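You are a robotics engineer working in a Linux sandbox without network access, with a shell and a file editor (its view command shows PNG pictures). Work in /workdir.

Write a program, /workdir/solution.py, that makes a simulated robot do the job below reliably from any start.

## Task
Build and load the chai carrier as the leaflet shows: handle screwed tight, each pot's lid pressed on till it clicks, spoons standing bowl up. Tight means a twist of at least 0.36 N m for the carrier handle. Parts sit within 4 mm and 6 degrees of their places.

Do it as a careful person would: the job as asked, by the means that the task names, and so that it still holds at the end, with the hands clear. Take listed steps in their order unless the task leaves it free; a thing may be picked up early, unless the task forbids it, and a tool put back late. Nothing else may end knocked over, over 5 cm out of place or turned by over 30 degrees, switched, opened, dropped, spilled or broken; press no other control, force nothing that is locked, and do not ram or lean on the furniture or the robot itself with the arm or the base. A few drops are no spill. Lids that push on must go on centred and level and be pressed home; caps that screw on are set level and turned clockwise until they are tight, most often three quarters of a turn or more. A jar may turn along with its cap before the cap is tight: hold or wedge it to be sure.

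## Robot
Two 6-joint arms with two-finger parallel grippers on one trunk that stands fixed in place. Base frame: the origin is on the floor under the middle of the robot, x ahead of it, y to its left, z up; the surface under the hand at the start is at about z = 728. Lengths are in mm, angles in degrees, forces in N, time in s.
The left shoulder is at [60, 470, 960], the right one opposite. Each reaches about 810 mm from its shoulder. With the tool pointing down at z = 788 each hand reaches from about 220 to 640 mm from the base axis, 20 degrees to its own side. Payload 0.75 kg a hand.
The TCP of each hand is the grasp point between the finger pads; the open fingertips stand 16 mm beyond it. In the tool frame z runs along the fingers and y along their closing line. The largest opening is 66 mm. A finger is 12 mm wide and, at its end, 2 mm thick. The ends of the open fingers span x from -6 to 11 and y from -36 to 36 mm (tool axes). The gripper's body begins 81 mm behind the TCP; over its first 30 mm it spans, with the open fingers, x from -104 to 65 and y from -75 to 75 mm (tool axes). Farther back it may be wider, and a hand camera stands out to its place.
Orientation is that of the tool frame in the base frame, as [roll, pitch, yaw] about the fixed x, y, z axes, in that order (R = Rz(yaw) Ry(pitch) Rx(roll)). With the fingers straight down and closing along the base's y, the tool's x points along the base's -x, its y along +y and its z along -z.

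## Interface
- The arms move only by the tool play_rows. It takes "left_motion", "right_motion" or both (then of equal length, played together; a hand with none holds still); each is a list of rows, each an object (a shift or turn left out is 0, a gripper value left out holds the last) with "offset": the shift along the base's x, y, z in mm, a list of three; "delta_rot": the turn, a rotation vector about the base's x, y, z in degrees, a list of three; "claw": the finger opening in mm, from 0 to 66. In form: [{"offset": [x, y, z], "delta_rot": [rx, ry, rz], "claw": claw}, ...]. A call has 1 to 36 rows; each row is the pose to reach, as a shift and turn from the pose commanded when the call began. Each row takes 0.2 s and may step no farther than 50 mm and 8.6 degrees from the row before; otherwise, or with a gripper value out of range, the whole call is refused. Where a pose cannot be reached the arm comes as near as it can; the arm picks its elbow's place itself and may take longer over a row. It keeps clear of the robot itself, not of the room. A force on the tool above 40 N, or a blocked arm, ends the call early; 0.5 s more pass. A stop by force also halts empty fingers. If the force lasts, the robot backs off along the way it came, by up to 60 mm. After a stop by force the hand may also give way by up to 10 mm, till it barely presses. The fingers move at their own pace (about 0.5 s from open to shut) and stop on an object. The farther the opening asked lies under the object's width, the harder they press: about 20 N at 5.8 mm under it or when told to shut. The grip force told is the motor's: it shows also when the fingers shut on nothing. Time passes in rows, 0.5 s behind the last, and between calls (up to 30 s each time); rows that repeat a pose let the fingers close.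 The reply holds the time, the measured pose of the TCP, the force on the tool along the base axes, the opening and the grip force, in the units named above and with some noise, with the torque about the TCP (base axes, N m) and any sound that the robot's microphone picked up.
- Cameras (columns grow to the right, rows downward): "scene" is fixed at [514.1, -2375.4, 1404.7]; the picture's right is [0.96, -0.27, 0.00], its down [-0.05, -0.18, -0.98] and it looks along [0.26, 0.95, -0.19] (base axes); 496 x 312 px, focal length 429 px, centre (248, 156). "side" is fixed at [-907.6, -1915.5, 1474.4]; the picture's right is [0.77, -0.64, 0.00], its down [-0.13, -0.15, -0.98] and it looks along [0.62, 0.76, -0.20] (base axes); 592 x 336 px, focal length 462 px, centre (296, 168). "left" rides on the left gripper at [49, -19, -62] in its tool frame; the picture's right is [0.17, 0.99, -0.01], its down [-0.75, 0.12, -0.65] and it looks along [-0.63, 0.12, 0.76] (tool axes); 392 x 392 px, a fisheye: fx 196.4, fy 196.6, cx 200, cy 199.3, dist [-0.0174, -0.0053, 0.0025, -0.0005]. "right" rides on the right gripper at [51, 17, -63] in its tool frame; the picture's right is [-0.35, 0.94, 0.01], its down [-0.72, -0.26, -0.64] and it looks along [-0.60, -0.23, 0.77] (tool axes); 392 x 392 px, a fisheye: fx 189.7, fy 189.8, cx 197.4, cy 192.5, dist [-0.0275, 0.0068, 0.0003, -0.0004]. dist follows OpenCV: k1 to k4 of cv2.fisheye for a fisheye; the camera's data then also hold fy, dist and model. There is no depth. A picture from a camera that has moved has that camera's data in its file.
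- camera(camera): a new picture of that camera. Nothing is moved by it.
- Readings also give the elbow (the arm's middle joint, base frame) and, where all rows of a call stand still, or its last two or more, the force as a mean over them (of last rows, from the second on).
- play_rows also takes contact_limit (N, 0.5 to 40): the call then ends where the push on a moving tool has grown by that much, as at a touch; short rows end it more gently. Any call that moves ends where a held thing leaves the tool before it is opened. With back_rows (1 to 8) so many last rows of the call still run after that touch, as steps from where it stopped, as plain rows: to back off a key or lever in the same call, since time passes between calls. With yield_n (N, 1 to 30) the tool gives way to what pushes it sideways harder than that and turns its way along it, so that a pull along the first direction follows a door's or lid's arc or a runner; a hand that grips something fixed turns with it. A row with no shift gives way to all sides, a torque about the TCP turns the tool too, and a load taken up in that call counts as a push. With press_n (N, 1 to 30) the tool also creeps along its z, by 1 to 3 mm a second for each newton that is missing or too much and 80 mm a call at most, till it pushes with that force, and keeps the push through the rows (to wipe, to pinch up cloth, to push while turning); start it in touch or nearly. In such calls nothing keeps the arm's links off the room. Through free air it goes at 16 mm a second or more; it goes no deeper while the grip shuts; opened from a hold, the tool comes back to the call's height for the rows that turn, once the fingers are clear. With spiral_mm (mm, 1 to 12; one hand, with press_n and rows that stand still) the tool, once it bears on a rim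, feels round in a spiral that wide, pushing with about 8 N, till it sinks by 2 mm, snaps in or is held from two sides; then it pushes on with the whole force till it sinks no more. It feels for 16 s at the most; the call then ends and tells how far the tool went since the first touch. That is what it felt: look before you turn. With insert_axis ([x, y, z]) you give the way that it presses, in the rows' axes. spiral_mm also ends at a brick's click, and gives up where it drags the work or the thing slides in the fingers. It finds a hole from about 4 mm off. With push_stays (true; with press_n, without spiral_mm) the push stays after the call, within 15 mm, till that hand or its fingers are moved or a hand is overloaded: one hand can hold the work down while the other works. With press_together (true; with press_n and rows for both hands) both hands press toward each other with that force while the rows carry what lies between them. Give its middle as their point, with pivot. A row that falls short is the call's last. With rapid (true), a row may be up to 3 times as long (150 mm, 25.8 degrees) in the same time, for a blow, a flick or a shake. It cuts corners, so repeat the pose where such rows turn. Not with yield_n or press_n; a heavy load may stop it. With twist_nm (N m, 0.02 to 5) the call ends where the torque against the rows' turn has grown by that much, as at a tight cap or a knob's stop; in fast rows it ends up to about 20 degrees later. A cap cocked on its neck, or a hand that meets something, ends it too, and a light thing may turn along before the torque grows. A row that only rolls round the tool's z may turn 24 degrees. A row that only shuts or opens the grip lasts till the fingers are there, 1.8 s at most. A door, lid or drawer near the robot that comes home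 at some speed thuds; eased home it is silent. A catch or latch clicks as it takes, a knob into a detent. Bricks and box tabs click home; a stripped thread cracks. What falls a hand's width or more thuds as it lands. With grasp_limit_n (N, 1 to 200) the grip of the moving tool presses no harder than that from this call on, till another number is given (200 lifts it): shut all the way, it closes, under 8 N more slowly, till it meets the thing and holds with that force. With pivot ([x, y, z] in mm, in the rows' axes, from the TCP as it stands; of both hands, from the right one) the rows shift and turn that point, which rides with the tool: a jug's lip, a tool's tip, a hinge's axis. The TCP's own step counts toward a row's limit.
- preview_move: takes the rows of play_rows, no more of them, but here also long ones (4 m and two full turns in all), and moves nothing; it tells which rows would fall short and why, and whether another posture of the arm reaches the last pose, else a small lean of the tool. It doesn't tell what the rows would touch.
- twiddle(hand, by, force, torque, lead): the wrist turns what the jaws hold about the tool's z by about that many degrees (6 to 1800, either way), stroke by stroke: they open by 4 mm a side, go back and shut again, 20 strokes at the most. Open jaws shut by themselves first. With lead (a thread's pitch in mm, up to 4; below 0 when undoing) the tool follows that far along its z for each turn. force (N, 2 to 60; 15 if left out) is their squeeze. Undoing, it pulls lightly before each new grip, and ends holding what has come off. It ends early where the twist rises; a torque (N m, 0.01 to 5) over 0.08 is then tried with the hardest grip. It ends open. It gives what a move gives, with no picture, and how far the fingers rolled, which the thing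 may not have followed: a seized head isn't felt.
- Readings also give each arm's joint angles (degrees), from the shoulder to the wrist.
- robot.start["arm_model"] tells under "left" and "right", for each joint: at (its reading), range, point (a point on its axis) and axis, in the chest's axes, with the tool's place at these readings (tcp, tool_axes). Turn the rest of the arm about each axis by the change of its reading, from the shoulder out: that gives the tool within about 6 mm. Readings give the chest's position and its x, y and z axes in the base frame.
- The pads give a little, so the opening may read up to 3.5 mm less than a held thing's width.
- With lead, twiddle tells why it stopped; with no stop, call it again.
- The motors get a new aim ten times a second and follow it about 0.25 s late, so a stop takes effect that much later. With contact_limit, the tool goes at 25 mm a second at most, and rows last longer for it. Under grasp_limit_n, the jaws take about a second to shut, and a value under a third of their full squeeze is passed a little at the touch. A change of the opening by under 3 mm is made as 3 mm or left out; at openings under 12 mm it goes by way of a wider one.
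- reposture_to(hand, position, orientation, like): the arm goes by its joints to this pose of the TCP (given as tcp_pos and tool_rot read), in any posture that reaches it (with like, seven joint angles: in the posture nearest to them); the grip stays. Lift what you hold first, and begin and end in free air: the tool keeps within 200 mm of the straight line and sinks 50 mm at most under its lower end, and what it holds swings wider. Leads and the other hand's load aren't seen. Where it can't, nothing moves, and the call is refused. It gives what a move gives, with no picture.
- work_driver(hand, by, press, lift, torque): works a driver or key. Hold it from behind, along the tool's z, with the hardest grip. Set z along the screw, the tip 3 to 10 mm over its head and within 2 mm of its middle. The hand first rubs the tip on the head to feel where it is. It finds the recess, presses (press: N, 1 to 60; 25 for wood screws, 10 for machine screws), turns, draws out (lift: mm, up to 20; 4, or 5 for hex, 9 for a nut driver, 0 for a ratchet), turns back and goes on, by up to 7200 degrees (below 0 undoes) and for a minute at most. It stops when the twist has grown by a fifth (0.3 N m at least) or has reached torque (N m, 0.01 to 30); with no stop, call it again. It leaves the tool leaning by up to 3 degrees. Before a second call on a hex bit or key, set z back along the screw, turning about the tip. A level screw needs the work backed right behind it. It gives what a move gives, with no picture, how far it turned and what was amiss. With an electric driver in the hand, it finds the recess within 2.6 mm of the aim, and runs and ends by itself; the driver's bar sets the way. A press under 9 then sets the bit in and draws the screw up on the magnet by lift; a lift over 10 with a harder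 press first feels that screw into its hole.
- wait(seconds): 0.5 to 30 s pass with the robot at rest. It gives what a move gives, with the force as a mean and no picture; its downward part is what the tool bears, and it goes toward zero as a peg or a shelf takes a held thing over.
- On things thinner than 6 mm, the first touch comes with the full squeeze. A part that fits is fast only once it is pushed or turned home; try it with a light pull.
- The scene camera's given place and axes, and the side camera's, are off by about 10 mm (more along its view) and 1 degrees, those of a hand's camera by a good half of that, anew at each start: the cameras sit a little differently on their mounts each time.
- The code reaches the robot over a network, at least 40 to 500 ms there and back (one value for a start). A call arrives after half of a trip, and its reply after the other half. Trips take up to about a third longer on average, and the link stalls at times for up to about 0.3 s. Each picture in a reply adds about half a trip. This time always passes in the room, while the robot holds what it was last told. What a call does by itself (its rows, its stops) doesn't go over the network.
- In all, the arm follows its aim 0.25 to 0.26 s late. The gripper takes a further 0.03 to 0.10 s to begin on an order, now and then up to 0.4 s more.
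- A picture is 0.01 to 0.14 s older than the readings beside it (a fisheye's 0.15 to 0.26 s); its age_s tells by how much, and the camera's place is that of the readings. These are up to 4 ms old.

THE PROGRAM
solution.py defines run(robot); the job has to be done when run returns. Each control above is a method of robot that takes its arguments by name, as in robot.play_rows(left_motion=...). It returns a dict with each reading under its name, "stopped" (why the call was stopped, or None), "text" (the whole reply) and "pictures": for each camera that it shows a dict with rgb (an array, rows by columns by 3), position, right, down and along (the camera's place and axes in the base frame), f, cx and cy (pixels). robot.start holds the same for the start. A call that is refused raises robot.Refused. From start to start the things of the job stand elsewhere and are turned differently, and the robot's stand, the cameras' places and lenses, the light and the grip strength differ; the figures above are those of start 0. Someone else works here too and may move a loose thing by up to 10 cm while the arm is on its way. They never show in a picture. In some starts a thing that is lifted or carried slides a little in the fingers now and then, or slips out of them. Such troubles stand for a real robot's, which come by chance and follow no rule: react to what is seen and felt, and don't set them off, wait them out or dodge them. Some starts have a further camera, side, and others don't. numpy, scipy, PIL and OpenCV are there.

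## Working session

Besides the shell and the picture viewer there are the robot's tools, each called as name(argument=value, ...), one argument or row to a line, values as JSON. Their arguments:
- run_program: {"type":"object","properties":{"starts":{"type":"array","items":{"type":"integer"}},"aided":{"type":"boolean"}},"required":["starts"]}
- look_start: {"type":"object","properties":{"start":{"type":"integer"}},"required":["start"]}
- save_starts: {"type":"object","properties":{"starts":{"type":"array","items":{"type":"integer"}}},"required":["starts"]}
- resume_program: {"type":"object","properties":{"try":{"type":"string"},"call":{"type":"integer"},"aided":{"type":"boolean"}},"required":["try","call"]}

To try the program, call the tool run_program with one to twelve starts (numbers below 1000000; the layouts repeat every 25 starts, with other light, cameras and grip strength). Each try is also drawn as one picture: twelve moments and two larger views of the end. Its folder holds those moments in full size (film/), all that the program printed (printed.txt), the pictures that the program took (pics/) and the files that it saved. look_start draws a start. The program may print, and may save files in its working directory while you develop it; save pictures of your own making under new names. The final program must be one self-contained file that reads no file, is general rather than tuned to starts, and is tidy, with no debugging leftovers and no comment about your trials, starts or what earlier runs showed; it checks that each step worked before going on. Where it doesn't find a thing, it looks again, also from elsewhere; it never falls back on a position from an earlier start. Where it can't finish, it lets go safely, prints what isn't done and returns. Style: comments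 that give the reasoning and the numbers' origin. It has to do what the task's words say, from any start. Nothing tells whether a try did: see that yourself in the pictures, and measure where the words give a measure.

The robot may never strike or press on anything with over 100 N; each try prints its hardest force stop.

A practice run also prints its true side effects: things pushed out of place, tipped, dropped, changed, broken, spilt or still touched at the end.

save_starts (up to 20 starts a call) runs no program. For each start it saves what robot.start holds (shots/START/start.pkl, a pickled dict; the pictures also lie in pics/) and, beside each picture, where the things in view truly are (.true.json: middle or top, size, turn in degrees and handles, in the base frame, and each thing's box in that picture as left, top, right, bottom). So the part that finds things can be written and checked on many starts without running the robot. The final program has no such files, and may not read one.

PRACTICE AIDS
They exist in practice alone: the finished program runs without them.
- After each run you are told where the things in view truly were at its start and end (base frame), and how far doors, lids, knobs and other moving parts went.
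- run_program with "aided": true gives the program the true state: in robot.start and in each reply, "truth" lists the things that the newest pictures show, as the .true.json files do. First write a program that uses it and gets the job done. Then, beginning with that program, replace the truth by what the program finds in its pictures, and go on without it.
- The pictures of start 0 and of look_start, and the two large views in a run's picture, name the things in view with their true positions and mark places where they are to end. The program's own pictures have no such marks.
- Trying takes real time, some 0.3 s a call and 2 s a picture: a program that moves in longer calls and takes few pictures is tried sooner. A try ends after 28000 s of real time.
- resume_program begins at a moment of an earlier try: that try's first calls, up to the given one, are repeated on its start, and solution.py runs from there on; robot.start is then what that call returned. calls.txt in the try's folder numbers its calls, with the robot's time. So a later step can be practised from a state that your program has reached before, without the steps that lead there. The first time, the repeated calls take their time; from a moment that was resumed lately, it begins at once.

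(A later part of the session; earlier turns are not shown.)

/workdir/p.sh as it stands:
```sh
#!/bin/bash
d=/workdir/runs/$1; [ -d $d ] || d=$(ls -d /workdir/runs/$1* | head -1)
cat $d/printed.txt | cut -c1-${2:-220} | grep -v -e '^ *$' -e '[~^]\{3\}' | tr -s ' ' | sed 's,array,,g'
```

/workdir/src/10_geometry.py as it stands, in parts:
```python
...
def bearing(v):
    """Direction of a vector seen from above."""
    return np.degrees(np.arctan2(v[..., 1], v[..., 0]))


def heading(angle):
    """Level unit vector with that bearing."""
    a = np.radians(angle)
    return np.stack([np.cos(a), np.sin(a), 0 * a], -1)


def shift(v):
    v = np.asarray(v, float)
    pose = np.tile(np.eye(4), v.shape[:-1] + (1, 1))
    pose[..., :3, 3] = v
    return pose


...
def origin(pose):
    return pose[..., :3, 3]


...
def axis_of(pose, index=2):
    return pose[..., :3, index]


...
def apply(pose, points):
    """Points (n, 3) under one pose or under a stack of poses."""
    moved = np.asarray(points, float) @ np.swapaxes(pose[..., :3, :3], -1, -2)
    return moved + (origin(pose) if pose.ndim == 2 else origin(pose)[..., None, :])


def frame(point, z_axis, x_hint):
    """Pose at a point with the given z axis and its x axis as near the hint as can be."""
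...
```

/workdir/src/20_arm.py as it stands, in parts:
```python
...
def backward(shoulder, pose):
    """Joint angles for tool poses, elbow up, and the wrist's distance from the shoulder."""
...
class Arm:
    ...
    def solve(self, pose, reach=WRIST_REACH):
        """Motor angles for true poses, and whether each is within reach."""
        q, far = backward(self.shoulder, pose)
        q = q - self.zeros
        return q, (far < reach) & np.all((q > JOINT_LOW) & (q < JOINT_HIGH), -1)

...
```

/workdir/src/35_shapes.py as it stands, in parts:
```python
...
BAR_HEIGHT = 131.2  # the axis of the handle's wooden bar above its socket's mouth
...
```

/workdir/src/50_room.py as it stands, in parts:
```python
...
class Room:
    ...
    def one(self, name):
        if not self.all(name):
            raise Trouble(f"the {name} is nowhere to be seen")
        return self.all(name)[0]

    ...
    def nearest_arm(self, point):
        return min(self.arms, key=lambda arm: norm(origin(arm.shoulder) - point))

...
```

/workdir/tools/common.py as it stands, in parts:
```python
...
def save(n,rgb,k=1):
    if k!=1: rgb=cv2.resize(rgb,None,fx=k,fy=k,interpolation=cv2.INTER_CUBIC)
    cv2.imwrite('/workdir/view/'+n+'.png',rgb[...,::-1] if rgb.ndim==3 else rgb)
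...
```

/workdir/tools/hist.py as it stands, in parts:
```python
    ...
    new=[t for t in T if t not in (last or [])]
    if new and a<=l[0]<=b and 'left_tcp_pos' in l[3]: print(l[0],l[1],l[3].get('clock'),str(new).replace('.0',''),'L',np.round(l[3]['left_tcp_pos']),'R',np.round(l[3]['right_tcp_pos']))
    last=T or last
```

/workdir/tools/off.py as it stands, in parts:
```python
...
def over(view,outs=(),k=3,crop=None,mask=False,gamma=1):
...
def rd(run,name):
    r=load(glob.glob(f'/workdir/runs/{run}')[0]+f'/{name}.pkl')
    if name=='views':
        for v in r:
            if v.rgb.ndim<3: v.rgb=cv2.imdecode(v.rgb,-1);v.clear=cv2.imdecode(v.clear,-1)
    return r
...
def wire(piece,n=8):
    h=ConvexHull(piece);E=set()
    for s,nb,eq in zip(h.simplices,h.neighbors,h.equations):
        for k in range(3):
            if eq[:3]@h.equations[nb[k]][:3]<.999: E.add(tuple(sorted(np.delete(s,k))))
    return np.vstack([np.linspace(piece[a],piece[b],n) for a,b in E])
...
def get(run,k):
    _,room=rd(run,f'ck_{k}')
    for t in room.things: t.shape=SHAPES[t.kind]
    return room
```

```bash
cd /workdir && for d in runs/091_*; do echo "== $d"; grep -a -E "BOWL|leans" $d/printed.txt | sed 's,array,,g' | tr -s ' ' | cut -c1-120; done
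```

```text
== runs/091_start250009
== runs/091_start260035
[858/141] BOWL 4 4 1.43 [ 4.5 -2.8] [(([ 3.4, 55.7]), 5.0, 3)]
[883/146] BOWL 4 4 1.57 [-3.8 5.1] [(([-1.4, 60.4]), 4.0, 4)]
[907/151] BOWL 4 4 1.48 [ 4.8 -3.6] [(([ 2.4, 55.7]), 5.0, 4)]
[930/156] BOWL 4 4 1.59 [-4.4 1.2] [(([-1.8, 59.1]), 5.0, 3)]
[938/159] BOWL 3 3 1.5 [-4.7 -3.2] [(([ -3.9, -60.5]), 5.0, 4)]
[956/163] BOWL 3 3 1.58 [1.7 1.9] [(([ -0.5, -56.3]), 5.0, 1)]
== runs/091_start270061
[868/153] BOWL 4 4 1.11 [ 6. -4.1] [(([ 5. , 54.9]), 4.0, 5)]
[893/158] BOWL 4 4 1.34 [-0.4 4.6] [(([ 2., 60.]), 5.0, 2)]
[901/161] BOWL 3 3 1.64 [-3.7 4.7] [(([ -2., -55.]), 5.0, 4)]
[918/165] BOWL 3 3 1.71 [ 1.5 -3.5] [(([ 1., -59.]), 5.0, 2)]
== runs/091_start280087
[841/140] BOWL 4 4 1.38 [-4.8 -4.5] [(([-4.2, 56.1]), 5.0, 4)]
[863/145] BOWL 4 4 1.57 [ 0.6 -0.5] [(([-0.8, 58.7]), 5.0, 0)]
[871/148] BOWL 3 3 1.55 [-3.9 -3.4] [(([ -2.4, -60.3]), 5.0, 3)]
[889/152] BOWL 3 3 1.51 [3.2 2.4] [(([ 2. , -57.8]), 5.0, 2)]
== runs/091_start290113
[892/164] BOWL 4 4 1.18 [-5.1 -4.6] [(([-3.5, 54. ]), 4.0, 5)]
[915/169] BOWL 4 4 1.17 [ 2.3 -5.9] [(([ 0.6, 54.4]), 5.0, 3)]
[939/174] BOWL 4 4 1.04 [-5.4 3.8] [(([-2.8, 59. ]), 5.0, 4)]
[961/179] BOWL 4 4 1.16 [ 2.4 -3.3] [(([ 0.6, 54.4]), 5.0, 3)]
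[969/182] BOWL 3 3 1.45 [-4.7 4.7] [(([ -3.8, -56. ]), 4.0, 4)]
[988/186] BOWL 3 3 1.46 [ 3.9 -2.4] [(([ 0.7, -59.7]), 5.0, 3)]
== runs/091_start300139
[898/154] BOWL 3 3 1.49 [ 3.5 -4.8] [(([ 2.8, 55.3]), 5.0, 4)]
[916/158] BOWL 3 3 1.61 [-3. 2.6] [(([-1. , 59.1]), 5.0, 2)]
[924/161] BOWL 3 3 1.49 [ 3.8 -2.7] [(([ 4.1, -59.3]), 4.0, 3)]
== runs/091_start310166
[1104/214] BOWL 4 4 1.27 [3.7 3.9] [(([ 4.6, 61.9]), 4.0, 6)]
[1128/219] BOWL 4 4 1.37 [-1.1 -3.6] [(([ 1. , 57.3]), 5.0, 2)]
[1136/222] BOWL 3 3 1.7 [5.5 5.4] [(([ 3.3, -54.8]), 4.0, 6)]
[1153/226] BOWL 3 3 1.69 [-2.1 -3.3] [(([ -2.2, -59.2]), 5.0, 2)]
== runs/091_start320192
[824/146] BOWL 4 4 1.2 [5.6 2.1] [(([ 2., 62.]), 4.0, 4)]
[847/151] BOWL 4 4 1.2 [-3.1 -4.4] [(([-3., 58.]), 4.0, 3)]
[870/156] BOWL 4 4 0.98 [-7. -2.1] [(([-3., 58.]), 4.0, 3)]
[895/161] BOWL 4 4 1.24 [5.2 2.5] [(([ 2., 62.]), 4.0, 4)]
[920/166] BOWL 4 4 1.28 [-1.1 -2.2] [(([-1., 59.]), 5.0, 0)]
[928/169] BOWL 3 3 1.48 [3. 6.2] [(([ 2., -55.]), 4.0, 4)]
[944/173] BOWL 3 3 1.34 [-5.1 -4. ] [(([ -3., -60.]), 4.0, 3)]
[964/177] BOWL 3 3 1.48 [ 2.8 -2.5] [(([ 3., -60.]), 5.0, 2)]
== runs/091_start330218
[876/140] BOWL 4 4 1.3 [ 4.9 -5.5] [(([ 3.9, 53.9]), 5.0, 5)]
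[900/145] BOWL 4 4 1.4 [-2.7 3.9] [(([-2. , 58.1]), 5.0, 3)]
[908/148] BOWL 3 3 1.38 [5.4 1.2] [(([ 2. , -58.1]), 5.0, 4)]
[926/152] BOWL 3 3 1.38 [3.7 3.1] [(([ 2. , -57.1]), 5.0, 3)]
== runs/091_start340244
[1052/205] BOWL 4 4 1.1 [-5.8 4.7] [(([-3.1, 60.9]), 4.0, 5)]
[1079/210] BOWL 4 4 1.46 [ 3.9 -4.5] [(([ 1. , 56.1]), 5.0, 3)]
[1106/215] BOWL 4 4 1.32 [ 1.2 -0.7] [(([-0., 58.]), 5.0, 0)]
[1114/218] BOWL 3 3 1.5 [-3. -2.3] [(([ -3.9, -61.2]), 5.0, 4)]
== runs/091_start350270
[921/147] BOWL 4 4 1.19 [ 4.5 -5.6] [(([ 1.4, 54.9]), 4.0, 5)]
[948/152] BOWL 4 4 1.34 [-4.3 -2.1] [(([-1.8, 56.4]), 4.0, 3)]
[956/155] BOWL 3 3 1.44 [2.9 4.8] [(([ 1.8, -56.4]), 4.0, 3)]
[976/159] BOWL 3 3 1.41 [-2.8 -5.3] [(([ -1.3, -62. ]), 4.0, 4)]
[992/163] BOWL 3 3 1.48 [0.4 1.1] [(([ 1. , -57.5]), 5.0, 0)]
== runs/091_start360296
[957/157] BOWL 4 4 1.14 [-4.1 -5.1] [(([-1.8, 55.1]), 4.0, 4)]
[980/162] BOWL 4 4 1.17 [ 0.5 -0.5] [(([ 0. , 57.3]), 5.0, 0)]
[988/165] BOWL 3 3 1.32 [-2.1 -5.5] [(([ -1.7, -60.5]), 4.0, 4)]
[1006/169] BOWL 3 3 1.6 [0.8 4.2] [(([ -0.1, -56.3]), 4.0, 2)]
```

```bash
cd /workdir && ./p.sh 091_start250009 200 | sed -n '/CHECKPOINT 2/,/\[283/p' | grep -v '] carrier' | head -70; sed -n '98,145p;219,281p' src/80_job.py
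```

```text
[167/56] CHECKPOINT 2 clock 325.3 MB 395
[176/58] tow gap 21.47
[177/58] PLAN rest right True 1.01 8.01 8.0 [ 89. -22.8 19.3] [596.9 -89.3 732.6]
[179/59] seen rest 1.72 [ 0. -0.3 0. 0. -0. 0.1]
[184/59] at [-0.9 -0.2 0.1 0.1 -0.2 -0. ]
[185/59] width 10.9 [-0.9 -0.3 0.1 0.1 -0.2 -0.1]
[187/60] hold rest 0.84 60 [ 0.5 -0.3 -0.2 -0.8 -1.9 -0.5] 10.9
[190/60] PLAN plate left True 3.88 28.0 28.0 [-128.6 -70. 5. ] [405.3 -38.2 773.6]
[193/61] seen plate 1.68 [ 1.2 -1.3 2.5 -0. 0. 0.2]
[199/61] at [ 1. -0.6 1. 0.2 0.2 0.1]
[200/61] width 7.3 [ 1.1 -1.5 1.7 0.3 0.1 0.1]
[203/61] towed [ 0.6 3.2 -1.2 -0.3 0.1 -0.4] [([427.0, -30.0, 763.0], -85.0, 0)] [([366.0, -489.0, 747.0], -116.0, 91)]
[211/63] hold rest 0.91 61 [ 1. -0.1 -0.1 -0.7 -2.4 -1. ] 10.9
[213/63] put [-0.2 0.6 -2.1]
[216/64] seen rest 1.69 [-2.3 0.4 -0.5 0. 0. 0.3]
[216/64] CHECKPOINT 3 clock 439.4 MB 395
[217/64] PLAN handle right True 5.81 7.5 84.0 [ 0. 10.2 80.6] [423. -28.7 779.8]
[220/65] seen handle 1.54 [ 1.2 -0.2 -2.1 0.4 -0.3 -0.8]
[225/65] at [ 1. 0.5 0.5 -0.1 0.1 -0.2]
[226/65] width 9.2 [ 1. 0.5 0.5 -0.1 0.1 -0.2]
[228/66] hold handle 0.94 97 [ 0.2 -0.9 -1.3 -1.8 -0.1 0.7] 9.2
[232/67] hold handle 0.89 92 [ 0.2 -0.1 -0.3 -1.8 0.1 -0.4] 9.2
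[234/67] over [0.1 0.3 3.2]
[235/67] enter 1.0 [-0.2 -0.8 -7.9] [ -4.9 -14.7 5.4]
[237/68] hold handle 0.95 92 [-0.1 0.1 -0. -0.1 0.8 -0.3] 9.2
[237/68] ON STUD True [ 0.8 1. -0.4]
[237/68] down True [ 0.2 0. -0.4] [(([-1.2, -1.9]), 47.0, 2)]
[240/69] INSPECT handle 1.6 1.92 0.77 [ 2.5 -1.2 -1.1] 1.09 [(([0., 0.]), 47.0, 0)]
[244/69] PLAN plate left True 0.92 14.0 14.0 [-131.9 -0. 3.7] [423.3 -29.1 775.5]
[247/70] seen plate 1.96 [-0.1 0.3 -0.8 -0. 0. 0.1]
[251/70] at [-0.5 -0.8 0.1 -0.1 0. 0.1]
[252/70] width 27.1 [ 0.3 -1. 0.2 -0. 0.2 0.2]
[256/71] bar 1.83 [ 0.4 1.2 43.2] 75.04 [([427.0, -30.0, 852.0], 75.0, 0)]
Trouble with the handle screwed on tight: the right arm cannot reach [425. -29. 912.].
[258/71] TROUBLE Trouble at screw_on_handle>move
[267/72] looked again []
[269/72] PLAN plate left True 2.88 14.0 14.0 [-131.9 -0. 3.7] [422.8 -29.4 775.6]
[272/73] seen plate 2.0 [ 0.5 -0.2 -1. -0. 0. -0. ]
[276/73] at [-0.9 0.5 1.4 0. -0.1 0.1]
[277/73] width 27.1 [-2.1 1.4 1.3 -0.3 -0.3 0. ]
[281/74] bar 1.77 [ 0.5 1.2 43. ] -105.04 [([427.0, -30.0, 852.0], 75.0, 0)]
Trouble with the handle screwed on tight: the right arm cannot reach [425. -29. 912.].
[282/74] TROUBLE Trouble at screw_on_handle>move
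[324/91] looked again []
[325/91] PLAN plate left True 4.27 14.0 14.0 [-131.9 70. 3.7] [422.5 -29.2 775. ]
[327/92] seen plate 1.96 [ 0.7 0.2 -0.1 -0. 0. 0. ]
[333/92] at [ 1.4 -0.6 -0.5 0.1 0.2 0.1]
[334/92] width 7.3 [ 1.3 -0.5 -0.4 0.1 0.2 0. ]
[338/93] bar 1.58 [ 0.5 1.2 44.4] 75.14 [([427.0, -30.0, 852.0], 75.0, 0)]
Trouble with the handle screwed on tight: the right arm cannot reach [425. -29. 913.].
[339/93] TROUBLE Trouble at screw_on_handle>move
[381/110] looked again []
[382/110] PLAN plate left True 4.96 21.0 21.0 [-132.5 -70. 3.2] [422.7 -29.2 774.7]
[384/111] seen plate 1.99 [ 0.5 0.7 -0.5 -0. 0. -0. ]
[386/111] at [ 1. -0.8 -0.4 0.3 0.1 0.3]
[387/111] width 7.3 [ 1.4 -0.5 0.1 0.1 0.2 0.1]
[391/112] bar 1.75 [ 0.6 0.9 43.6] 75.11 [([427.0, -30.0, 852.0], 75.0, 0)]
Trouble with the handle screwed on tight: the right arm cannot reach [425. -29. 912.].
[392/112] TROUBLE Trouble at screw_on_handle>move
[434/129] looked again []
[435/129] PLAN plate left True 6.05 42.0 42.0 [-130.2 -70. 4.6] [422.7 -28.7 774.7]
[438/130] seen plate 1.64 [ 0.8 -1.3 0.3 0. 0. -0.4]
[442/130] at [-0.7 1.1 0.1 -0.1 0. 0. ]
[443/130] width 7.3 [-0.7 0.9 -0.1 0.1 -0.1 -0. ]
[447/131] bar 1.74 [ 1. 1.3 43.9] -105.14 [([427.0, -30.0, 852.0], 75.0, 0)]
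Trouble with the handle screwed on tight: the right arm cannot reach [425. -29. 912.].
[449/131] TROUBLE Trouble at screw_on_handle>move
[457/131] PLAN rest right True 4.21 8.0 8.0 [ 89. -22.8 19.3] [ 440.1 -395.8 732.6]
[460/132] seen rest 1.75 [-0.4 0.7 0.2 0. -0. 0.1]
[462/132] at [ 0.7 -0. -0.2 0.2 -0.1 -0.1]
def straight_way(start, goal, step):
    return np.array([between(start, goal, part) for part in np.linspace(0, 1, int(apart(start, goal) / step) + 2)])


def tow_way(room, goal):
    """Poses by which the carrier slides to about the goal, keeping as far as it can from
    what stands beside its way. Found stage by stage on a lattice."""
    line = straight_way(room.one("base").pose, goal, 8)
    side, yaw = combos(np.arange(-60, 61, 4), np.arange(-22.5, 23, 1.5))
    poses = line[:, None] @ shift(np.outer(side, X)) @ turn(2, yaw)
    others = room.obstacles(room.carrier() + room.all("rest"))
    gaps = np.array([clearance(row, [CARRIER_BODY], others) for row in poses])
    costs = np.exp(-gaps / 4) + 0.01 * ((side / 30)**2 + (yaw / 10)**2)

    def excess(arm, points, reach):
        return np.maximum(norm((points - origin(arm.shoulder))[..., :2]) - reach, 0)

    # In the end, one hand has to stand upright over the stud, and one that reaches the spoons
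    # has to get round behind the handle. The reaches follow from the arm's links.
    ends, spoons = poses[-1], room.one("block").middle
    costs[-1] = 4 * costs[-1] + 0.1 * np.min([excess(arm, origin(ends), 555) for arm in room.arms], 0) + 0.02 * np.min(
        [excess(arm, spoons, 740) + excess(arm, origin(ends @ shift([-150 * arm.sign, 58, 0])), 530)
         for arm in room.arms], 0)
    steps = cdist(*[np.c_[side / 4, yaw / 1.5]] * 2)
    steps = np.where(steps < 1.5, 0.004 * steps, np.inf)
    total, came = np.where((side == 0) & (yaw == 0), 0, np.inf), []
    for cost in costs[1:]:
        came.append((total + steps).argmin(1))
        total = (total + steps).min(1) + cost
    way = [total.argmin()]
    for before in came[::-1]:
        way.insert(0, before[way[0]])
    note('tow gap', gaps[np.arange(len(way)), way].min())  #DEV
    return poses[np.arange(len(way)), way]


def slide_carrier(room, arm, way, hand):
    """Take the hand along with the carrier, keeping its pose in the carrier's axes."""
    q, ok = arm.solve(way @ hand)
    if not ok.all():
        raise Trouble("the carrier's way is out of reach")
    arm.follow(q[1:])
    arm.follow([2 * q[-1] - arm.q])  # the soft arm lags under the drag: go on by as much
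    note('towed', untwist(inv(arm.true_pose(q[-1])) @ arm.pose), tsay('base'), tsay('handle'))  #DEV
    arm.follow([arm.q])
    move_carrier(room, level(arm.pose @ inv(hand), room.table))


def rests_in_way(room, way):
    return [rest for rest in room.all("rest") if clearance(way, [CARRIER_BODY], rest.spheres()).min() < 0]


def tow_plan(room, arm, way):
    plate = room.one("plate")
    others = room.obstacles(room.carrier() + rests_in_way(room, way))
    return Plan(room, plate, way[-1:] @ plate.seat, [arm], others, grips=WEB_GRIPS)


def tow(room, arm, way):
    """Pull the carrier along by its plate. Should the fingers lose it, they take it anew,
    since half way the carrier leaves no spot for the rest in the other hand."""
    base, goal = room.one("base"), way[-1]
    for _ in range(3):
        try:
            grasp(room, tow_plan(room, arm, way))
            slide_carrier(room, arm, way, inv(way[0]) @ arm.pose)
        except Trouble as trouble:
            print(f"While pulling the carrier: {trouble}.")
            room.failed.append(arm.pose)
        release(arm, 20)
        if not locate_carrier(room, [arm.look()]):
            find_carrier(room, arm)
        if apart(base.pose, goal) < 25:
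            return room.park(arm)
        way = tow_way(room, goal)
    raise Trouble("the carrier does not come along")


def bring_near(room):
    """The base stands too far off for an upright hand, so it takes the place of the rest: one
    hand holds the rest up while the other pulls the carrier by its plate."""
    if "rest" not in room.homes:
        room.wanted["rest"] = 1
        take_stock(room, [view for arm in room.arms for view in room.look_at(arm, room.centre)],
                   patch(room.centre, 200))
        room.homes["rest"] = level(room.one("rest").pose, room.table)
    if len(room.arms) == 1:  # then it stands right before that arm
        return
    near, far = room.homes["rest"], room.homes["base"]
    # Nearer than x = 358, a hand would not fit between the carrier and the robot's deck. Beyond
    # 405 an upright hand is stretched; there the table goes on for 120 mm before the rest's middle.
    onward = max(np.clip(origin(near)[0], 358, 405) - origin(near)[0], -30)
    goal = between(near, far, onward / (origin(far) - origin(near))[0])
    rest, way = room.one("rest"), tow_way(room, goal)
    if apart(way[0], way[-1]) < 25:
        return
    pulls = {arm: tow_plan(room, arm, way).cost for arm in room.arms}
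    spots, later = rest_spots(room, way[-1:])
    lift = min((Plan(room, rest, spots, [arm], later) for arm in room.arms),
               key=lambda plan: plan.cost + pulls[plan.arm.partner])
    cost = lift.cost + pulls[lift.arm.partner]
    if cost > 7 and rests_in_way(room, way):  # one of the hands is hard put to it: is there room beside the way?
        move_rest(room, way[::-4], limit=cost - min(pulls.values()))
    if not rests_in_way(room, way):
        return tow(room, min(pulls, key=pulls.get), way)
    pick(room, lift)
    room.park(lift.arm)
    tow(room, lift.arm.partner, way)
    lay_rest_aside(room, lift.arm, lift.target)
```

```bash
cd /workdir && cat src/20_arm.py
```

```text
# --------------------------------------------------------------------------------------
# The arms.
# --------------------------------------------------------------------------------------
# Link sizes, read off robot.start["arm_model"]: the upper arm is cranked by 60 in 300.
UPPER_ARM = np.array([60.0, 0.0, 300.0])
FOREARM, HAND = 300.0, 199.7
# The wrist reaches 606 from the shoulder; stopping short keeps the elbow clearly bent.
WRIST_REACH = 598.0
# The model's joint ranges, less a margin where the job can spare it. The wrist always stays
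# bent one way, since it has to whirl round to pass through straight.
JOINT_LOW = np.array([-150.0, -60.0, 25.0, -168.0, 9.0, -168.0])
JOINT_HIGH = np.array([150.0, 70.0, 165.0, 168.0, 122.0, 168.0])
JOINT_STIFFNESS = np.array([95, 145, 230, 70, 110, 27])  # N m per radian, from pushes on the table
WIDE_OPEN = 66.0


class Trouble(Exception):
    """A step did not work out; the message says what was seen or felt."""


class OutOfReach(Trouble):
    """Seen from close by, a thing is too far off for the grip that was planned."""


def forward(shoulder, q):
    """Tool pose for joint angles (..., 6)."""
    q = np.moveaxis(np.asarray(q), -1, 0)
    return (shoulder @ turn(2, q[0]) @ turn(1, q[1]) @ shift(UPPER_ARM) @ turn(1, q[2])
            @ shift(FOREARM * Z) @ turn(2, q[3]) @ turn(1, q[4]) @ turn(2, q[5])
            @ shift(HAND * Z))


def backward(shoulder, pose):
    """Joint angles for tool poses, elbow up, and the wrist's distance from the shoulder."""
    pose = inv(shoulder) @ pose
    wrist = origin(pose) - HAND * axis_of(pose)
    far, upper = norm(wrist), norm(UPPER_ARM)
    crank = np.arctan2(UPPER_ARM[0], UPPER_ARM[2])
    bend = np.arccos(np.clip((far**2 - upper**2 - FOREARM**2) / (2 * upper * FOREARM), -1, 1))
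    rise = np.arctan2(FOREARM * np.sin(bend), upper + FOREARM * np.cos(bend))
    q0 = bearing(wrist)
    q1 = np.degrees(np.arctan2(norm(wrist[..., :2]), wrist[..., 2]) - rise - crank)
    q2 = np.degrees(bend + crank)
    m = turn(1, -q1 - q2) @ turn(2, -q0) @ pose
    q5 = np.degrees(np.arctan2(m[..., 2, 1], -m[..., 2, 0]))
    return np.stack([q0, q1, q2, bearing(axis_of(m)), lean(m), q5], -1), far


def trails(q):
    """Reading minus command of each joint after it has moved down its scale (first row) or
    up it (second row). Measured in free air; the shoulder's share grows as it leans out."""
    out = np.sin(np.radians(q[1]))
    sag = np.array([0, 0.92 + out, 0.42, 0, 0, 0])
    friction = np.array([0.15, 0.92 + 0.52 * out, 0.38, 0.2, 0.26, 0.15])
    return np.array([sag + friction, sag - friction])


class Arm:
    """One arm: turns true poses into rows, and readings into true poses."""

    def __init__(self, robot, side):
        self.robot, self.side, self.partner = robot, side, None
        self.sign = 1 if side == "left" else -1
        start = robot.start
        self.nominal = shift(np.add(start["arm_model"][side]["point"][1], start["chest position"]))
        # What calibration corrects: the shoulder's place, the joints' zeros, the camera.
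        self.shoulder, self.zeros = self.nominal, np.zeros(6)
        self.heard = ""  # the sounds during this arm's moves
        self.read(start)
        self.told_mount = inv(self.reading) @ told_pose(start["pictures"][side])
        self.mount, self.mount_firmness = self.told_mount, np.eye(6)
        self.extra_trail = np.zeros((2, 6))
        self.guess_command()
        self.lens_radius = self.grey = None
        self.held = self.in_hand = self.held_width = None  # the thing in the fingers, its pose and width there
        self.taken_from = self.taken_at = None  # its pose and the hand's when it was taken

    def read(self, reply):
        self.reply = reply
        self.heard += reply.get("heard") or ""
        self.reading = shift(reply[self.side + "_tcp_pos"])
        self.reading[:3, :3] = Rotation.from_euler(
            "xyz", reply[self.side + "_tool_rot"], degrees=True).as_matrix()
        self.width = reply[self.side + "_gripper_width"]
        # The told joint angles come in tenths of a degree, a millimetre at the hand.
        self.q = backward(self.nominal, self.reading)[0]

    def true_pose(self, q):
        return forward(self.shoulder, q + self.zeros)

    @property
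    def pose(self):
        return self.true_pose(self.q)

    def solve(self, pose, reach=WRIST_REACH):
        """Motor angles for true poses, and whether each is within reach."""
        q, far = backward(self.shoulder, pose)
        q = q - self.zeros
        return q, (far < reach) & np.all((q > JOINT_LOW) & (q < JOINT_HIGH), -1)

    def outward(self, point):
        return bearing(point - origin(self.shoulder))

    def play(self, commands, claw=None, **options):
        """Send commanded poses as rows. Tells why the robot stopped early, if it did."""
        poses = [self.command]
        for pose in commands:  # split what exceeds a row's 50 mm or 8.6 degrees
            last, step = poses[-1], untwist(inv(poses[-1]) @ pose)
            parts = int(max(norm(step[:3]) / 48, norm(step[3:]) / 8.2)) + 1
            poses += [between(last, pose, (i + 1) / parts) for i in range(parts)]
        for first in range(1, len(poses), 20):  # 20 rows turn less than half a turn
            chunk, rows = poses[first:first + 20], []
            for pose in chunk:
                rows.append({"offset": (origin(pose) - origin(self.command)).tolist(),
                             "delta_rot": untwist(pose @ inv(self.command))[3:].tolist()})
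                if claw is not None:
                    rows[-1]["claw"] = float(np.clip(claw, 0, WIDE_OPEN))
            self.read(self.robot.play_rows(**{self.side + "_motion": rows}, **options))
            self.command = chunk[-1]
            short = [text for key, text in self.reply.items() if "out of reach" in key]
            for arm in (self, self.partner) if self.reply["stopped"] or short else ():
                arm.guess_command()
            if self.held and self.width < 0.55 * self.held_width:
                raise Trouble(f"the {self.let_go().name} has slipped out of the fingers")
            if self.reply["stopped"] or short:
                return self.reply["stopped"] or short[0]
        return None

    def let_go(self):
        """Count the held thing as standing on its own from now on."""
        thing, self.held = self.held, None
        thing.pose = self.pose @ self.in_hand
        return thing

    def guess_command(self):
        """Rows count from the commanded pose, which is not told. At the start and after a
        stop of either arm it lies about where the arm stands, less its sag."""
        self.command = forward(self.nominal, self.q - trails(self.q).mean(0))
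        self.command_known = False
        self.sense = np.zeros(6)  # the way each joint moved last
        self.effort = 0.0

    def fix_command(self):
        """Make the commanded pose known again by naming it outright."""
        if self.command_known:
            return
        angles = Rotation.from_matrix(self.command[:3, :3]).as_euler("xyz", degrees=True)
        try:
            self.read(self.robot.reposture_to(
                hand=self.side, position=origin(self.command).tolist(), orientation=angles.tolist(),
                like=list(self.reply[self.side + "_joint angles"])))
        except self.robot.Refused:
            return
        self.command_known = not self.reply["stopped"]

    def aim(self):
        return backward(self.nominal, self.command)[0]

    def follow(self, path, effort=0.0, **options):
        """Go along motor angles, each joint aimed ahead by what it is going to trail, and
        by `effort` more. A joint that need not move keeps its aim; nor is it turned back
        through its whole friction for a trifle."""
        self.fix_command()
        at, aim, aims = self.q.copy(), self.aim() - self.effort, []
        for q in path:
            moves = np.abs(q - at + 0.03 * self.sense) > 0.07
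            self.sense[moves] = np.sign(q - at)[moves]
            at[moves] = q[moves]
            aim = np.where(moves, at - np.choose(self.sense > 0, trails(q) + self.extra_trail), aim)
            aims.append(aim + effort)
        self.effort = effort
        # One more row at the end: the arm follows a quarter of a second late.
        return self.play(forward(self.nominal, aims + aims[-1:]), **options)

    def straight(self, goal, start=None, step=25.0, reach=WRIST_REACH):
        """Motor angles along a straight line to a pose, or None where that leaves the reach."""
        path = [self.q if start is None else start]
        begin = self.true_pose(path[0])
        way = untwist(inv(begin) @ goal)
        count = int(max(norm(way[:3]) / step, norm(way[3:]) / min(step / 2, 6))) + 1
        for i in range(count):
            q, ok = self.solve(begin @ twist(way * (i + 1) / count), reach)
            if not ok or np.abs(q - path[-1]).max() > 30:
                return None
            path.append(q)
        return path[1:]

    def move(self, goal, step=25.0, **options):
        """Straight to a pose, `step` mm to a row. It may take a little more reach than was planned."""
        path = self.straight(goal, step=step, reach=WRIST_REACH + 4)
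        if path is None:
            raise Trouble(f"the {self.side} arm cannot reach {origin(goal).round()}")
        return self.follow(path, **options)

    def settle(self, goal, within=0.7, tries=5):
        """In free air: repeat a move till the readings say that the hand is there. The
        motors' aims come in steps, so each try lands anew within about 0.6 mm."""
        wanted = self.solve(goal)[0]
        for _ in range(tries):
            miss, asked = origin(self.pose) - origin(goal), wanted - self.q
            if norm(miss[:2]) < within and abs(miss[2]) < within + 1:
                break
            self.move(goal, step=12.0)
            # Friction differs from place to place: allow for most of what was missed here.
            learnt = 0.5 * np.clip(self.q - wanted, -0.4, 0.4) * np.array([asked < -0.1, asked > 0.1])
            self.extra_trail = np.clip(self.extra_trail + learnt, -0.7, 0.7)

    def grip(self, opening, **options):
        self.play([self.command] * 2, claw=opening, **options)
        return self.width

    def strength(self):
        """How hard the empty fingers can squeeze."""
        opening = self.width
        self.grip(0, grasp_limit_n=200)
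        force = self.reply[self.side + "_grip_force"]
        self.grip(opening)
        return force

    def look(self):
        return View(self, self.robot.camera(camera=self.side)["pictures"][self.side])
```

```bash
cd /workdir/tools && cat > h1.py <<'E'
from off import *
for d in sorted(glob.glob('/workdir/runs/0[789]*/ck_3.pkl')):
    run=d.split('/')[-2]
    try: room=get(run,3)
    except Exception as e: continue
    base=room.one('base');o=[]
    for arm in room.arms:
        f=[backward(arm.shoulder,frame(apply(base.pose,(44+BAR_HEIGHT+3+h)*Z),-Z,X))[1] for h in (0,32,48)]
        o.append(np.round(f))
    if min(x[0] for x in o)>570: print(run,origin(base.pose).round(),room.nearest_arm(apply(base.pose,110*Z)).side,o)
room=get('091_start250009',3);base=room.one('base')
arm=room.arms[1];print(arm.side,arm.shoulder,arm.zeros)
for way in (75,-105):
    g=frame(np.array([425,-29,912.]),-Z,heading(way))
    for h in (0,48): print(way,h,arm.solve(shift(h*Z)@g),backward(arm.shoulder,shift(h*Z)@g)[1])
for r in rd('091_start250009','rec'):
    if r[0]=='follow' and 253<=r[1]<=259: print(r[1],r[3][0],r[3][1],r[3][2][-1],r[3][3])
E
timeout 500 python3 h1.py
```

```text
074_start234 [368.   9. 722.] left [array([572., 581., 586.]), array([588., 596., 601.])]
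074_start243 [367.  11. 734.] left [array([573., 582., 587.]), array([591., 600., 605.])]
078_start1004 [376. -13. 726.] right [array([596., 604., 609.]), array([574., 582., 587.])]
078_start1005 [390.  19. 728.] left [array([576., 585., 590.]), array([609., 617., 622.])]
080_start1012 [356.  -3. 728.] right [array([578., 587., 592.]), array([571., 580., 585.])]
080_start1018 [369.  11. 728.] left [array([571., 580., 585.]), array([591., 600., 605.])]
080_start1021 [401. -33. 720.] right [array([626., 633., 638.]), array([572., 581., 586.])]
080_start1022 [402.  36. 732.] left [array([574., 583., 589.]), array([629., 637., 642.])]
083_start4029 [374. -14. 731.] right [array([598., 607., 611.]), array([573., 582., 588.])]
083_start4555 [402.  27. 723.] left [array([576., 585., 590.]), array([621., 629., 633.])]
089_start200205 [387.  20. 726.] left [array([574., 583., 588.]), array([608., 616., 621.])]
091_start250009 [423. -29. 734.] right [array([636., 644., 649.]), array([593., 602., 607.])]
091_start280087 [360.  -1. 720.] right [array([576., 584., 589.]), array([572., 581., 586.])]
091_start290113 [405.  40. 733.] left [array([571., 580., 586.]), array([634., 642., 647.])]
091_start360296 [403. -34. 716.] right [array([626., 634., 638.]), array([572., 580., 585.])]
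right [[   1.      0.      0.     58.89]
 [   0.      1.     -0.   -471.51]
 [  -0.      0.      1.    961.37]
 [   0.      0.      0.      1.  ]] [ 0.38 -0.06  0.57 -0.22 -1.18 -0.94]
75 0 (array([ 50.07,  52.62,  33.84,   0.02,  94.19, 156.38]), np.True_) 593.6755960301546
75 48 (array([ 50.08,  59.67,  10.74,   0.01, 110.23, 156.34]), np.False_) 607.6073541551682
-105 0 (array([ 50.07,  52.62,  33.84,   0.02,  94.19, -23.62]), np.True_) 593.6755960301546
-105 48 (array([ 50.08,  59.67,  10.74,   0.01, 110.23, -23.66]), np.False_) 607.6073541551682
255 right [ 11.35 -14.99 116.04   0.07  70.04   0.81] [ 50.21  59.4   10.74   0.01 110.51 -23.55] [ 50.24  56.11  17.38   0.23 107.27 -23.7 ]
257 right [ 50.24  56.11  17.38   0.23 107.27 -23.7 ] [ 50.08  59.68  10.74   0.01 110.22 -23.7 ] [ 50.07  56.77  18.01  -0.07 106.61 -23.64]
```

```bash
cd /workdir && ./p.sh 091_start340244 200 | sed -n '/CHECKPOINT 17/,/\[997/p' | grep -v '] carrier' | tail -32; sed -n '146,174p' src/80_job.py; sed -n '40,183p' src/55_survey.py
```

```text
[820/132] CHECKPOINT 17 clock 1379.6 MB 658
[820/132] PUSH left 6.09 -17.08 199.27 5.33 7.0 -80.0 [-84.9 81.7 5.2]
[828/132] towed [ 6.2 -3.6 -1.3 0.2 0.4 0.5] [([401.0, 121.0, 747.0], -92.0, 0)] [([401.0, 121.0, 832.0], -171.0, 0)]
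[832/133] PUSH left 1.92 11.65 168.89 -2.51 28.0 -50.0 [ 6.1 84.1 4.3]
[838/133] towed [ 3.1 0.8 -1.9 0. 0.2 0.1] [([446.0, 117.0, 747.0], -92.0, 0)] [([446.0, 117.0, 832.0], -171.0, 0)]
[843/134] PUSH left 1.29 9.66 123.99 -3.16 21.0 -70.0 [10.5 87.2 3. ]
[849/134] towed [ 1.5 0.4 1.3 0.1 -0.2 0.2] [([497.0, 112.0, 747.0], -93.0, 0)] [([497.0, 112.0, 832.0], -171.0, 0)]
[854/135] PUSH left 1.19 5.32 73.36 -2.32 28.0 -60.0 [ 9.1 88. 2. ]
[860/135] towed [-0.7 2.4 -0.6 -0.7 0.3 0.7] [([545.0, 105.0, 747.0], -93.0, 0)] [([545.0, 105.0, 832.0], -172.0, 0)]
[865/136] PUSH left 1.17 -0.03 24.24 -2.18 28.0 -60.0 [ 3.1 88. 2. ]
[871/136] towed [ 1.6 2.2 1.2 -0.3 0.3 0.2] [([572.0, 103.0, 747.0], -92.0, 0)] [([572.0, 103.0, 832.0], -171.0, 0)]
[878/137] PLAN rest right True 1.06 4.0 4.0 [ 89. -22.1 19.2] [362.8 123.3 717.6]
[880/138] seen rest 1.39 [-0.1 1.2 -0.6 0. 0. 0.2]
[884/138] at [-0.8 -0.5 -1. 0.2 -0.1 0.1]
[885/138] width 10.8 [-0.7 -0.5 -1. 0.1 -0.1 0.1]
[886/138] robot says {'stopped': 'stopped in row 4 (right hand): the held thing left the tool; the commanded pose is now the measured one', 'stopped in row 4 (right hand)': 'the held thing left the
Trouble with the carrier and the plate's rest back in their places: the rest has slipped out of the fingers.
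[886/138] TROUBLE Trouble at put_back>move_rest>pick>move>_devfollow>follow>play
[900/142] looked again []
[901/142] PLAN rest right True 1.39 16.08 16.0 [89. 19.1 18. ] [362.8 123.3 717.6]
[904/143] seen rest 1.1 [ 4.4 -5.8 -0.4 -0. 0. 0.1]
[906/143] at [-0.1 -0.8 -1. -0.1 -0. -0.2]
[907/143] width 0.0 [ 0.1 -0.8 -0.5 -0.1 0.2 -0.1]
Trouble with the carrier and the plate's rest back in their places: the fingers closed to 0.0 mm on the rest.
[907/143] TROUBLE Trouble at put_back>move_rest>pick>grasp
[954/164] looked again [('spoon', ([509.4, 102.4, 783.7]), 124)]
Trouble with the carrier and the plate's rest back in their places: the rest is nowhere to be seen.
[954/164] TROUBLE Trouble at put_back>one
[997/183] looked again [('spoon', ([625.2, 99.1, 783.5]), 115)]
def rest_spots(room, stations, spots=None):
    """Where the plate's rest may go, on the given spots or anywhere free, and what will be in
    the way when it is taken from there: the carrier at the stations, with its handle and with
    the glasses, or with the pots too if the glasses are in by now."""
    rest, filled = room.one("rest"), BIG_HOLES[:6 if room.loose("glass") else 8]
    load = np.vstack([SHAPES["base"].spheres, SHAPES["plate"].spheres + [0, 0, PLATE_SEAT, 0],
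                      rod(40 * Z, 150 * Z, 6, 10), spheres(ring(172 * Z, 32, 16)[:, :3], 10)]
                     + [rod(hole + 30 * Z, hole + 80 * Z, 33, 15) for hole in filled])
    later = np.vstack([room.obstacles(room.carrier() + [rest])]
                      + [spheres(apply(pose, load[:, :3]), load[:, 3]) for pose in stations])
    if spots is None:
        spots = (free_spots(room, rest, later, 4)[:, None] @ HALF_TURN).reshape(-1, 4, 4)
    return spots, later


def move_rest(room, stations, spots=None, limit=None):
    """Put the rest elsewhere; with a limit, only if that can be done at a lower cost."""
    spots, later = rest_spots(room, stations, spots)
    plan = Plan(room, room.one("rest"), spots, later=later)
    if limit is None or plan.cost < limit:
        pick(room, plan)
        put_down(room, plan.arm, plan.target)


def lay_rest_aside(room, arm, fallback):
    spots, later = rest_spots(room, [room.one("base").pose])
    put_down(room, arm, best_place(room, arm, np.vstack([spots, [fallback]]), later))


        + around("leaflet", (180, 600), (-850, -450), 1, room.facing + CROSSWISE)
    beyond = apply(turn(2, room.facing), box((-60, 0, 60), [-130], (0, 60, 120, 180)))
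    room.fixtures += [spheres(bowl.middle + beyond, 45) for bowl in bowls]


def take_stock(room, views, grid, ways=1):
    """Search the views for whatever is missing. Gives the names that stay missing."""
    for name, count in room.wanted.items():
        lack = count - len(room.all(name))
        if lack and name == "spoon" and room.all("block"):
            room.things += standing_spoons(room.one("block"), views, room.table, room.resting(), lack)
            lack = (count - len(room.all(name))) * (ways > 1)
        if lack:
            room.things += search(name, views, grid, room.table, room.resting(), ways + (name == "handle"), lack,
                                  room.facing + CROSSWISE if name in ("plate", "base", "block", "rest") else None)
    return [name for name, count in room.wanted.items() if len(room.all(name)) < count]


def prepare(room):
    """Calibrate the arms and find the things, from other sides too if some are hidden."""
    room.things, room.fixtures = [], [DECK]
    plate, views = calibrate(room)
    room.things.append(Thing("plate", plate))
    lengthwise = room.things + search("base", views, patch(room.centre, 400), room.table, room.things)
    room.facing = np.mean([wrap(bearing(axis_of(thing.pose, 1)), 180) for thing in lengthwise])
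    views = survey(room)
    map_clutter(room, views)
    for swing in (35, -35, None):
        missing = take_stock(room, views, region(room))
        note('missing', missing, stock_errors(room))  #DEV
        if not missing or swing is None:
            break
        views += survey(room, swing)
    room.homes = {"base": level(room.one("base").pose, room.table)}
    room.ground = ConvexHull(np.vstack([apply(thing.pose, thing.shape.corners)[:, :2]
                                        for thing in room.things if thing.name in STOCK])).equations
    room.floor = room.table


def level(pose, height):
    """The pose set level at a height."""
    return shift([*origin(pose)[:2], height]) @ turn(2, bearing(axis_of(pose, 0)))


def move_carrier(room, pose):
    room.one("base").pose = pose
    for thing in room.things:
        if thing.seat is not None:
            thing.pose = pose @ thing.seat


def locate_carrier(room, views, spot=0 * Z):
    """Measure the carrier anew, by the ring plate once that is on. Whatever calibration has
    left over is taken up so that the given spot of the carrier comes out right."""
    base, part = room.one("base"), room.top_of_carrier()
    seat = np.eye(4) if part is base else part.seat
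    best, screens = None, [thing for thing in room.things if thing is not part]
    for y, x, yaw in zip(*combos((0, -9, 9), (0, -9, 9), (0, -5, 5))):
        guess = level(base.pose, room.table) @ shift([x, y, 0]) @ turn(2, yaw)
        fit = Fit(part.shape.outline, guess @ seat, views, (8, 8, 2, 0.4, 0.4, 3), (8, 6, 4, 3, 2, 2),
                  screens, guess @ shift(spot))
        if best is None or fit.share > best.share + 0.05:
            best = fit
        if best.share > 0.62:
            break
    pose = best.pose @ inv(seat) @ shift(spot)
    note('carrier', best.share, best.count, untwist(inv(level(base.pose, room.table) @ shift(spot)) @ pose))  #DEV
    unmoved = norm(origin(pose) - apply(base.pose, spot)) < 2.5  # a glimpse is enough to tell that
    seen = best.share > 0.52 and best.count > (14 if unmoved and best.share > 0.7 else 35 if best.share > 0.8 else 50)
    if seen:
        move_carrier(room, level(pose, origin(pose)[2]) @ shift(-spot))
    return seen


def find_carrier(room, arm=None):
    """Look at the carrier, and search round about if it has been moved."""
    base = room.one("base")
    views = look_round(room, base.middle, (0,), arm)
    if views and not locate_carrier(room, views):
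        name, rise = ("base", 0) if room.top_of_carrier() is base else ("plate", PLATE_SEAT - PLATE_REST)
        views += look_round(room, base.middle, (-35, 35), arm)
        for found in search(name, views, patch(base.middle, 320), room.table + rise, [], yaws=room.facing + CROSSWISE):
            move_carrier(room, level(found.pose, room.table))


def look_round(room, spot, swings=(-35, 0, 35), arm=None):
    spot = np.r_[spot[:2], room.table + 20]
    return [view for swing in swings for view in room.look_at(arm or room.nearest_arm(spot), spot, swing, 20)]


def find_mouth(room, pot):
    """A toppled pot has the same outline either way round: look at its ends, as far as the arms get."""
    views = [view for arm in room.arms for end in pot.pose @ POT_ENDS for view in room.look_at(
        arm, pot.middle, np.clip(wrap(bearing(-axis_of(end)) - arm.outward(pot.middle)), -60, 60), 30, 150)]
    found = refit(pot, views, room.resting())
    if found.merit > 1:
        pot.pose = found.pose
    top, bottom = (hollow(end, views) for end in pot.pose @ POT_ENDS)
    note('MOUTH', len(views), found.merit, top, bottom, axis_of(pot.pose))  #DEV
    if bottom > top:
        pot.pose = pot.pose @ POT_ENDS[1] @ inv(POT_ENDS[0])


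def look_again(room, everywhere):
    """After trouble: find anew the thing that was being handled, near its last spot or else
    anywhere, standing or lying. Till then the hands keep above all that may have moved."""
    def review(things, grid, least):
        merits = {}
        for thing in things:
            near = [view for view in best_views(thing, views) if norm(view.eye - thing.middle) < 450]
            found = refit_widely(thing, near, room.resting())
            if found.in_view > 0.4 or found.merit > 1 or thing is room.in_work:  # what is out of sight is not missed
                thing.pose, merits[thing] = found.pose, found.merit
        sure = [thing for thing in room.things if merits.get(thing, least) >= least]
        room.things = list(sure)
        take_stock(room, views, grid, 2)
        for thing, merit in merits.items():  # a faint sight of it counts unless a clearer one turns up
            like = room.all(thing.name)
            if 1 < merit < least and not any(other.takes_up(thing.middle, 15) for other in like):
                weaker = [other for other in like if other not in [*sure, *merits] and other.merit < merit + 0.1]
                if len(like) < room.wanted[thing.name]:
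                    room.things.append(thing)
                elif weaker:
                    room.things[room.things.index(weaker[-1])] = thing

    thing, views = room.in_work, []
    loose = [other for other in room.resting() if other.name in room.wanted and other not in room.carrier()]
    room.floor = room.table + 110
    try:
        find_carrier(room)
        if thing in loose:
            views += look_round(room, thing.middle)
            review(room.all("block") + room.loose("spoon") if thing.kind == "spoon" else [thing],
                   patch(thing.middle, 130 + thing.shape.size), 1.4)
        if everywhere or any(len(room.all(name)) < count for name, count in room.wanted.items()):
            views += survey(room, 25 * (-1)**len(room.failed))
            review([other for other in loose if other in room.things], region(room), 1)
        for pot in [other for other in room.things if other.kind == "pot" and other.toppled]:
            find_mouth(room, pot)
        note('looked again', stock_errors(room))  #DEV
    finally:
        room.floor = room.table
```

```bash
cd /workdir/tools && cat > r1.py <<'E'
from off import *
from PIL import Image
V=rd('091_start340244','views')
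room=get('091_start340244',17);rest=room.one('rest');print(origin(rest.pose),bearing(axis_of(rest.pose,0)),room.table,origin(room.homes['rest']))
print(room.ground)
ims=[]
for i in (137,138,139,140,141,142,144,145):
    v=V[i];im=np.ascontiguousarray(over(v,[np.vstack([apply(rest.pose,wire(p,6)) for p in rest.shape.pieces])][:0],k=1.2,gamma=.8));cv2.putText(im,f'{i} call {v.call}',(3,14),0,.5,(255,255,0));ims.append(im)
Image.fromarray(np.vstack([np.hstack(ims[:4]),np.hstack(ims[4:])])).save('/workdir/view/r340244.png')
for c,n,kw,r in rd('091_start340244','log'):
    if 883<=c<=890: print(c,n,r['right_tcp_pos'],r['right_wrist_force'],r['right_gripper_width'],r['right_grip_force'],r.get('heard'),[t['name'] for t in r['truth'] if 'rest' in t['name'] or 'stand' in t['name']])
E
python3 r1.py; grep -n '"rest"' ../src/[0-9]*.py | cut -c1-220
```

```text
[ 437.33 -202.56  717.31] -10.33760228934027 717.6143473043984 [362.78 123.34 717.61]
[[  -0.99    0.12  260.91]
 [  -0.31   -0.95 -163.14]
 [   0.98   -0.21 -673.57]
 [   0.49    0.87 -650.45]
 [   0.62   -0.78 -606.15]
 [   0.47   -0.88 -541.64]
 [   0.9    -0.43 -683.9 ]
 [   0.94   -0.35 -684.19]
 [  -0.68    0.74  -42.32]
 [  -0.91    0.42  150.15]
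 [  -0.9     0.43  143.34]
 [   1.      0.   -755.22]
 [   0.22    0.97 -529.24]
 [   0.23    0.97 -529.67]
 [   0.39    0.92 -605.39]
 [   0.31    0.95 -564.19]
 [  -0.22    0.98 -337.63]
 [  -0.62    0.78  -84.65]
 [   0.62    0.78 -720.07]
 [   0.9     0.43 -815.67]]
883 play_rows [526.4, -237.3, 742.2] [-12.1, -5.9, 5.3] 25.9 0.1 None []
884 play_rows [527.6, -237.8, 742.4] [-10.9, -5.1, 2.7] 25.9 0.0 None []
885 play_rows [527.6, -237.9, 742.4] [-14.0, -5.5, 3.3] 10.8 22.7 None []
886 play_rows [528.1, -237.9, 773.6] [-2.8, -0.6, -0.2] 0.0 17.9 None []
887 play_rows [528.0, -237.6, 773.6] [-2.2, -1.5, -0.6] 11.9 0.1 None []
888 reposture_to [527.4, -238.0, 773.6] [-7.1, -3.5, -2.3] 11.9 0.1 None []
889 play_rows [527.1, -242.0, 821.5] [4.7, 1.8, -5.9] 11.9 0.1 None []
890 play_rows [361.3, -402.7, 1014.1] [10.3, 1.6, 1.9] 11.9 0.1 None []
../src/35_shapes.py:138:    "rest": Shape(boxes=[((-95, -83), (-69, 69), (0, 16)), ((83, 95), (-69, 69), (0, 16)),
../src/45_find.py:17:    "rest": [(np.eye(4), 16, 180)],
../src/45_find.py:100:LEAST_SHARE = {"glass": 0.4, "pot": 0.36, "sleeve": 0.5, "handle": 0.45, "rest": 0.4}
../src/50_room.py:131:        wanted_rise = {"plate": 160, "rest": 100}.get(arm.held.kind, 0) if far else 0
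../src/55_survey.py:54:                                  room.facing + CROSSWISE if name in ("plate", "base", "block", "rest") else None)
../src/60_plan.py:41:    "rest": Grips(*[(at, [90, 270], np.arange(0, 50, 4), 9, 12, 26, abs(at[1]) / 100)
../src/60_plan.py:83:STROKE = {"glass": 52, "pot": 52, "lid": 25, "sleeve": 66, "spoon": 48, "handle": 30, "plate": 36, "rest": 30}
../src/60_plan.py:106:    floor = room.table - 30 * (thing.kind == "rest")  # on its low bars, the tips are meant to come that near
../src/60_plan.py:114:    if thing.kind == "rest":  # it comes down some millimetres off, and has to be taken again from there
../src/60_plan.py:165:        if thing.seat is not None or thing.kind == "rest":  # these are not to be turned end for end unasked
../src/70_skills.py:48:    if fit.share > 0.4 and thing.kind != "rest":  # that one may sag: the table will right it
../src/70_skills.py:300:        down = entered and lower(arm, goal) < (12 if thing.kind == "rest" else 7)
../src/80_job.py:108:    others = room.obstacles(room.carrier() + room.all("rest"))
../src/80_job.py:150:    rest, filled = room.one("rest"), BIG_HOLES[:6 if room.loose("glass") else 8]
../src/80_job.py:164:    plan = Plan(room, room.one("rest"), spots, later=later)
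../src/80_job.py:177:    rest, arm = room.one("rest"), room.nearest_arm(glass.middle)
../src/80_job.py:220:    return [rest for rest in room.all("rest") if clearance(way, [CARRIER_BODY], rest.spheres()).min() < 0]
../src/80_job.py:252:    if "rest" not in room.homes:
../src/80_job.py:253:        room.wanted["rest"] = 1
../src/80_job.py:256:        room.homes["rest"] = level(room.one("rest").pose, room.table)
../src/80_job.py:259:    near, far = room.homes["rest"], room.homes["base"]
../src/80_job.py:264:    rest, way = room.one("rest"), tow_way(room, goal)
../src/80_job.py:328:    base, rest, homes = room.one("base"), room.one("rest"), room.homes
../src/80_job.py:343:    if apart(rest.pose, homes["rest"]) > 30 or abs(wrap(untwist(inv(rest.pose) @ homes["rest"])[5], 180)) > 20:
../src/80_job.py:344:        spots = homes["rest"] @ shift(box((0, -15, 15), (0, -15, 15), [0]))
../src/90_run.py:76:    steps += [step for step in LAST_STEPS if "rest" in room.homes and not attempt(room, *step)]
```

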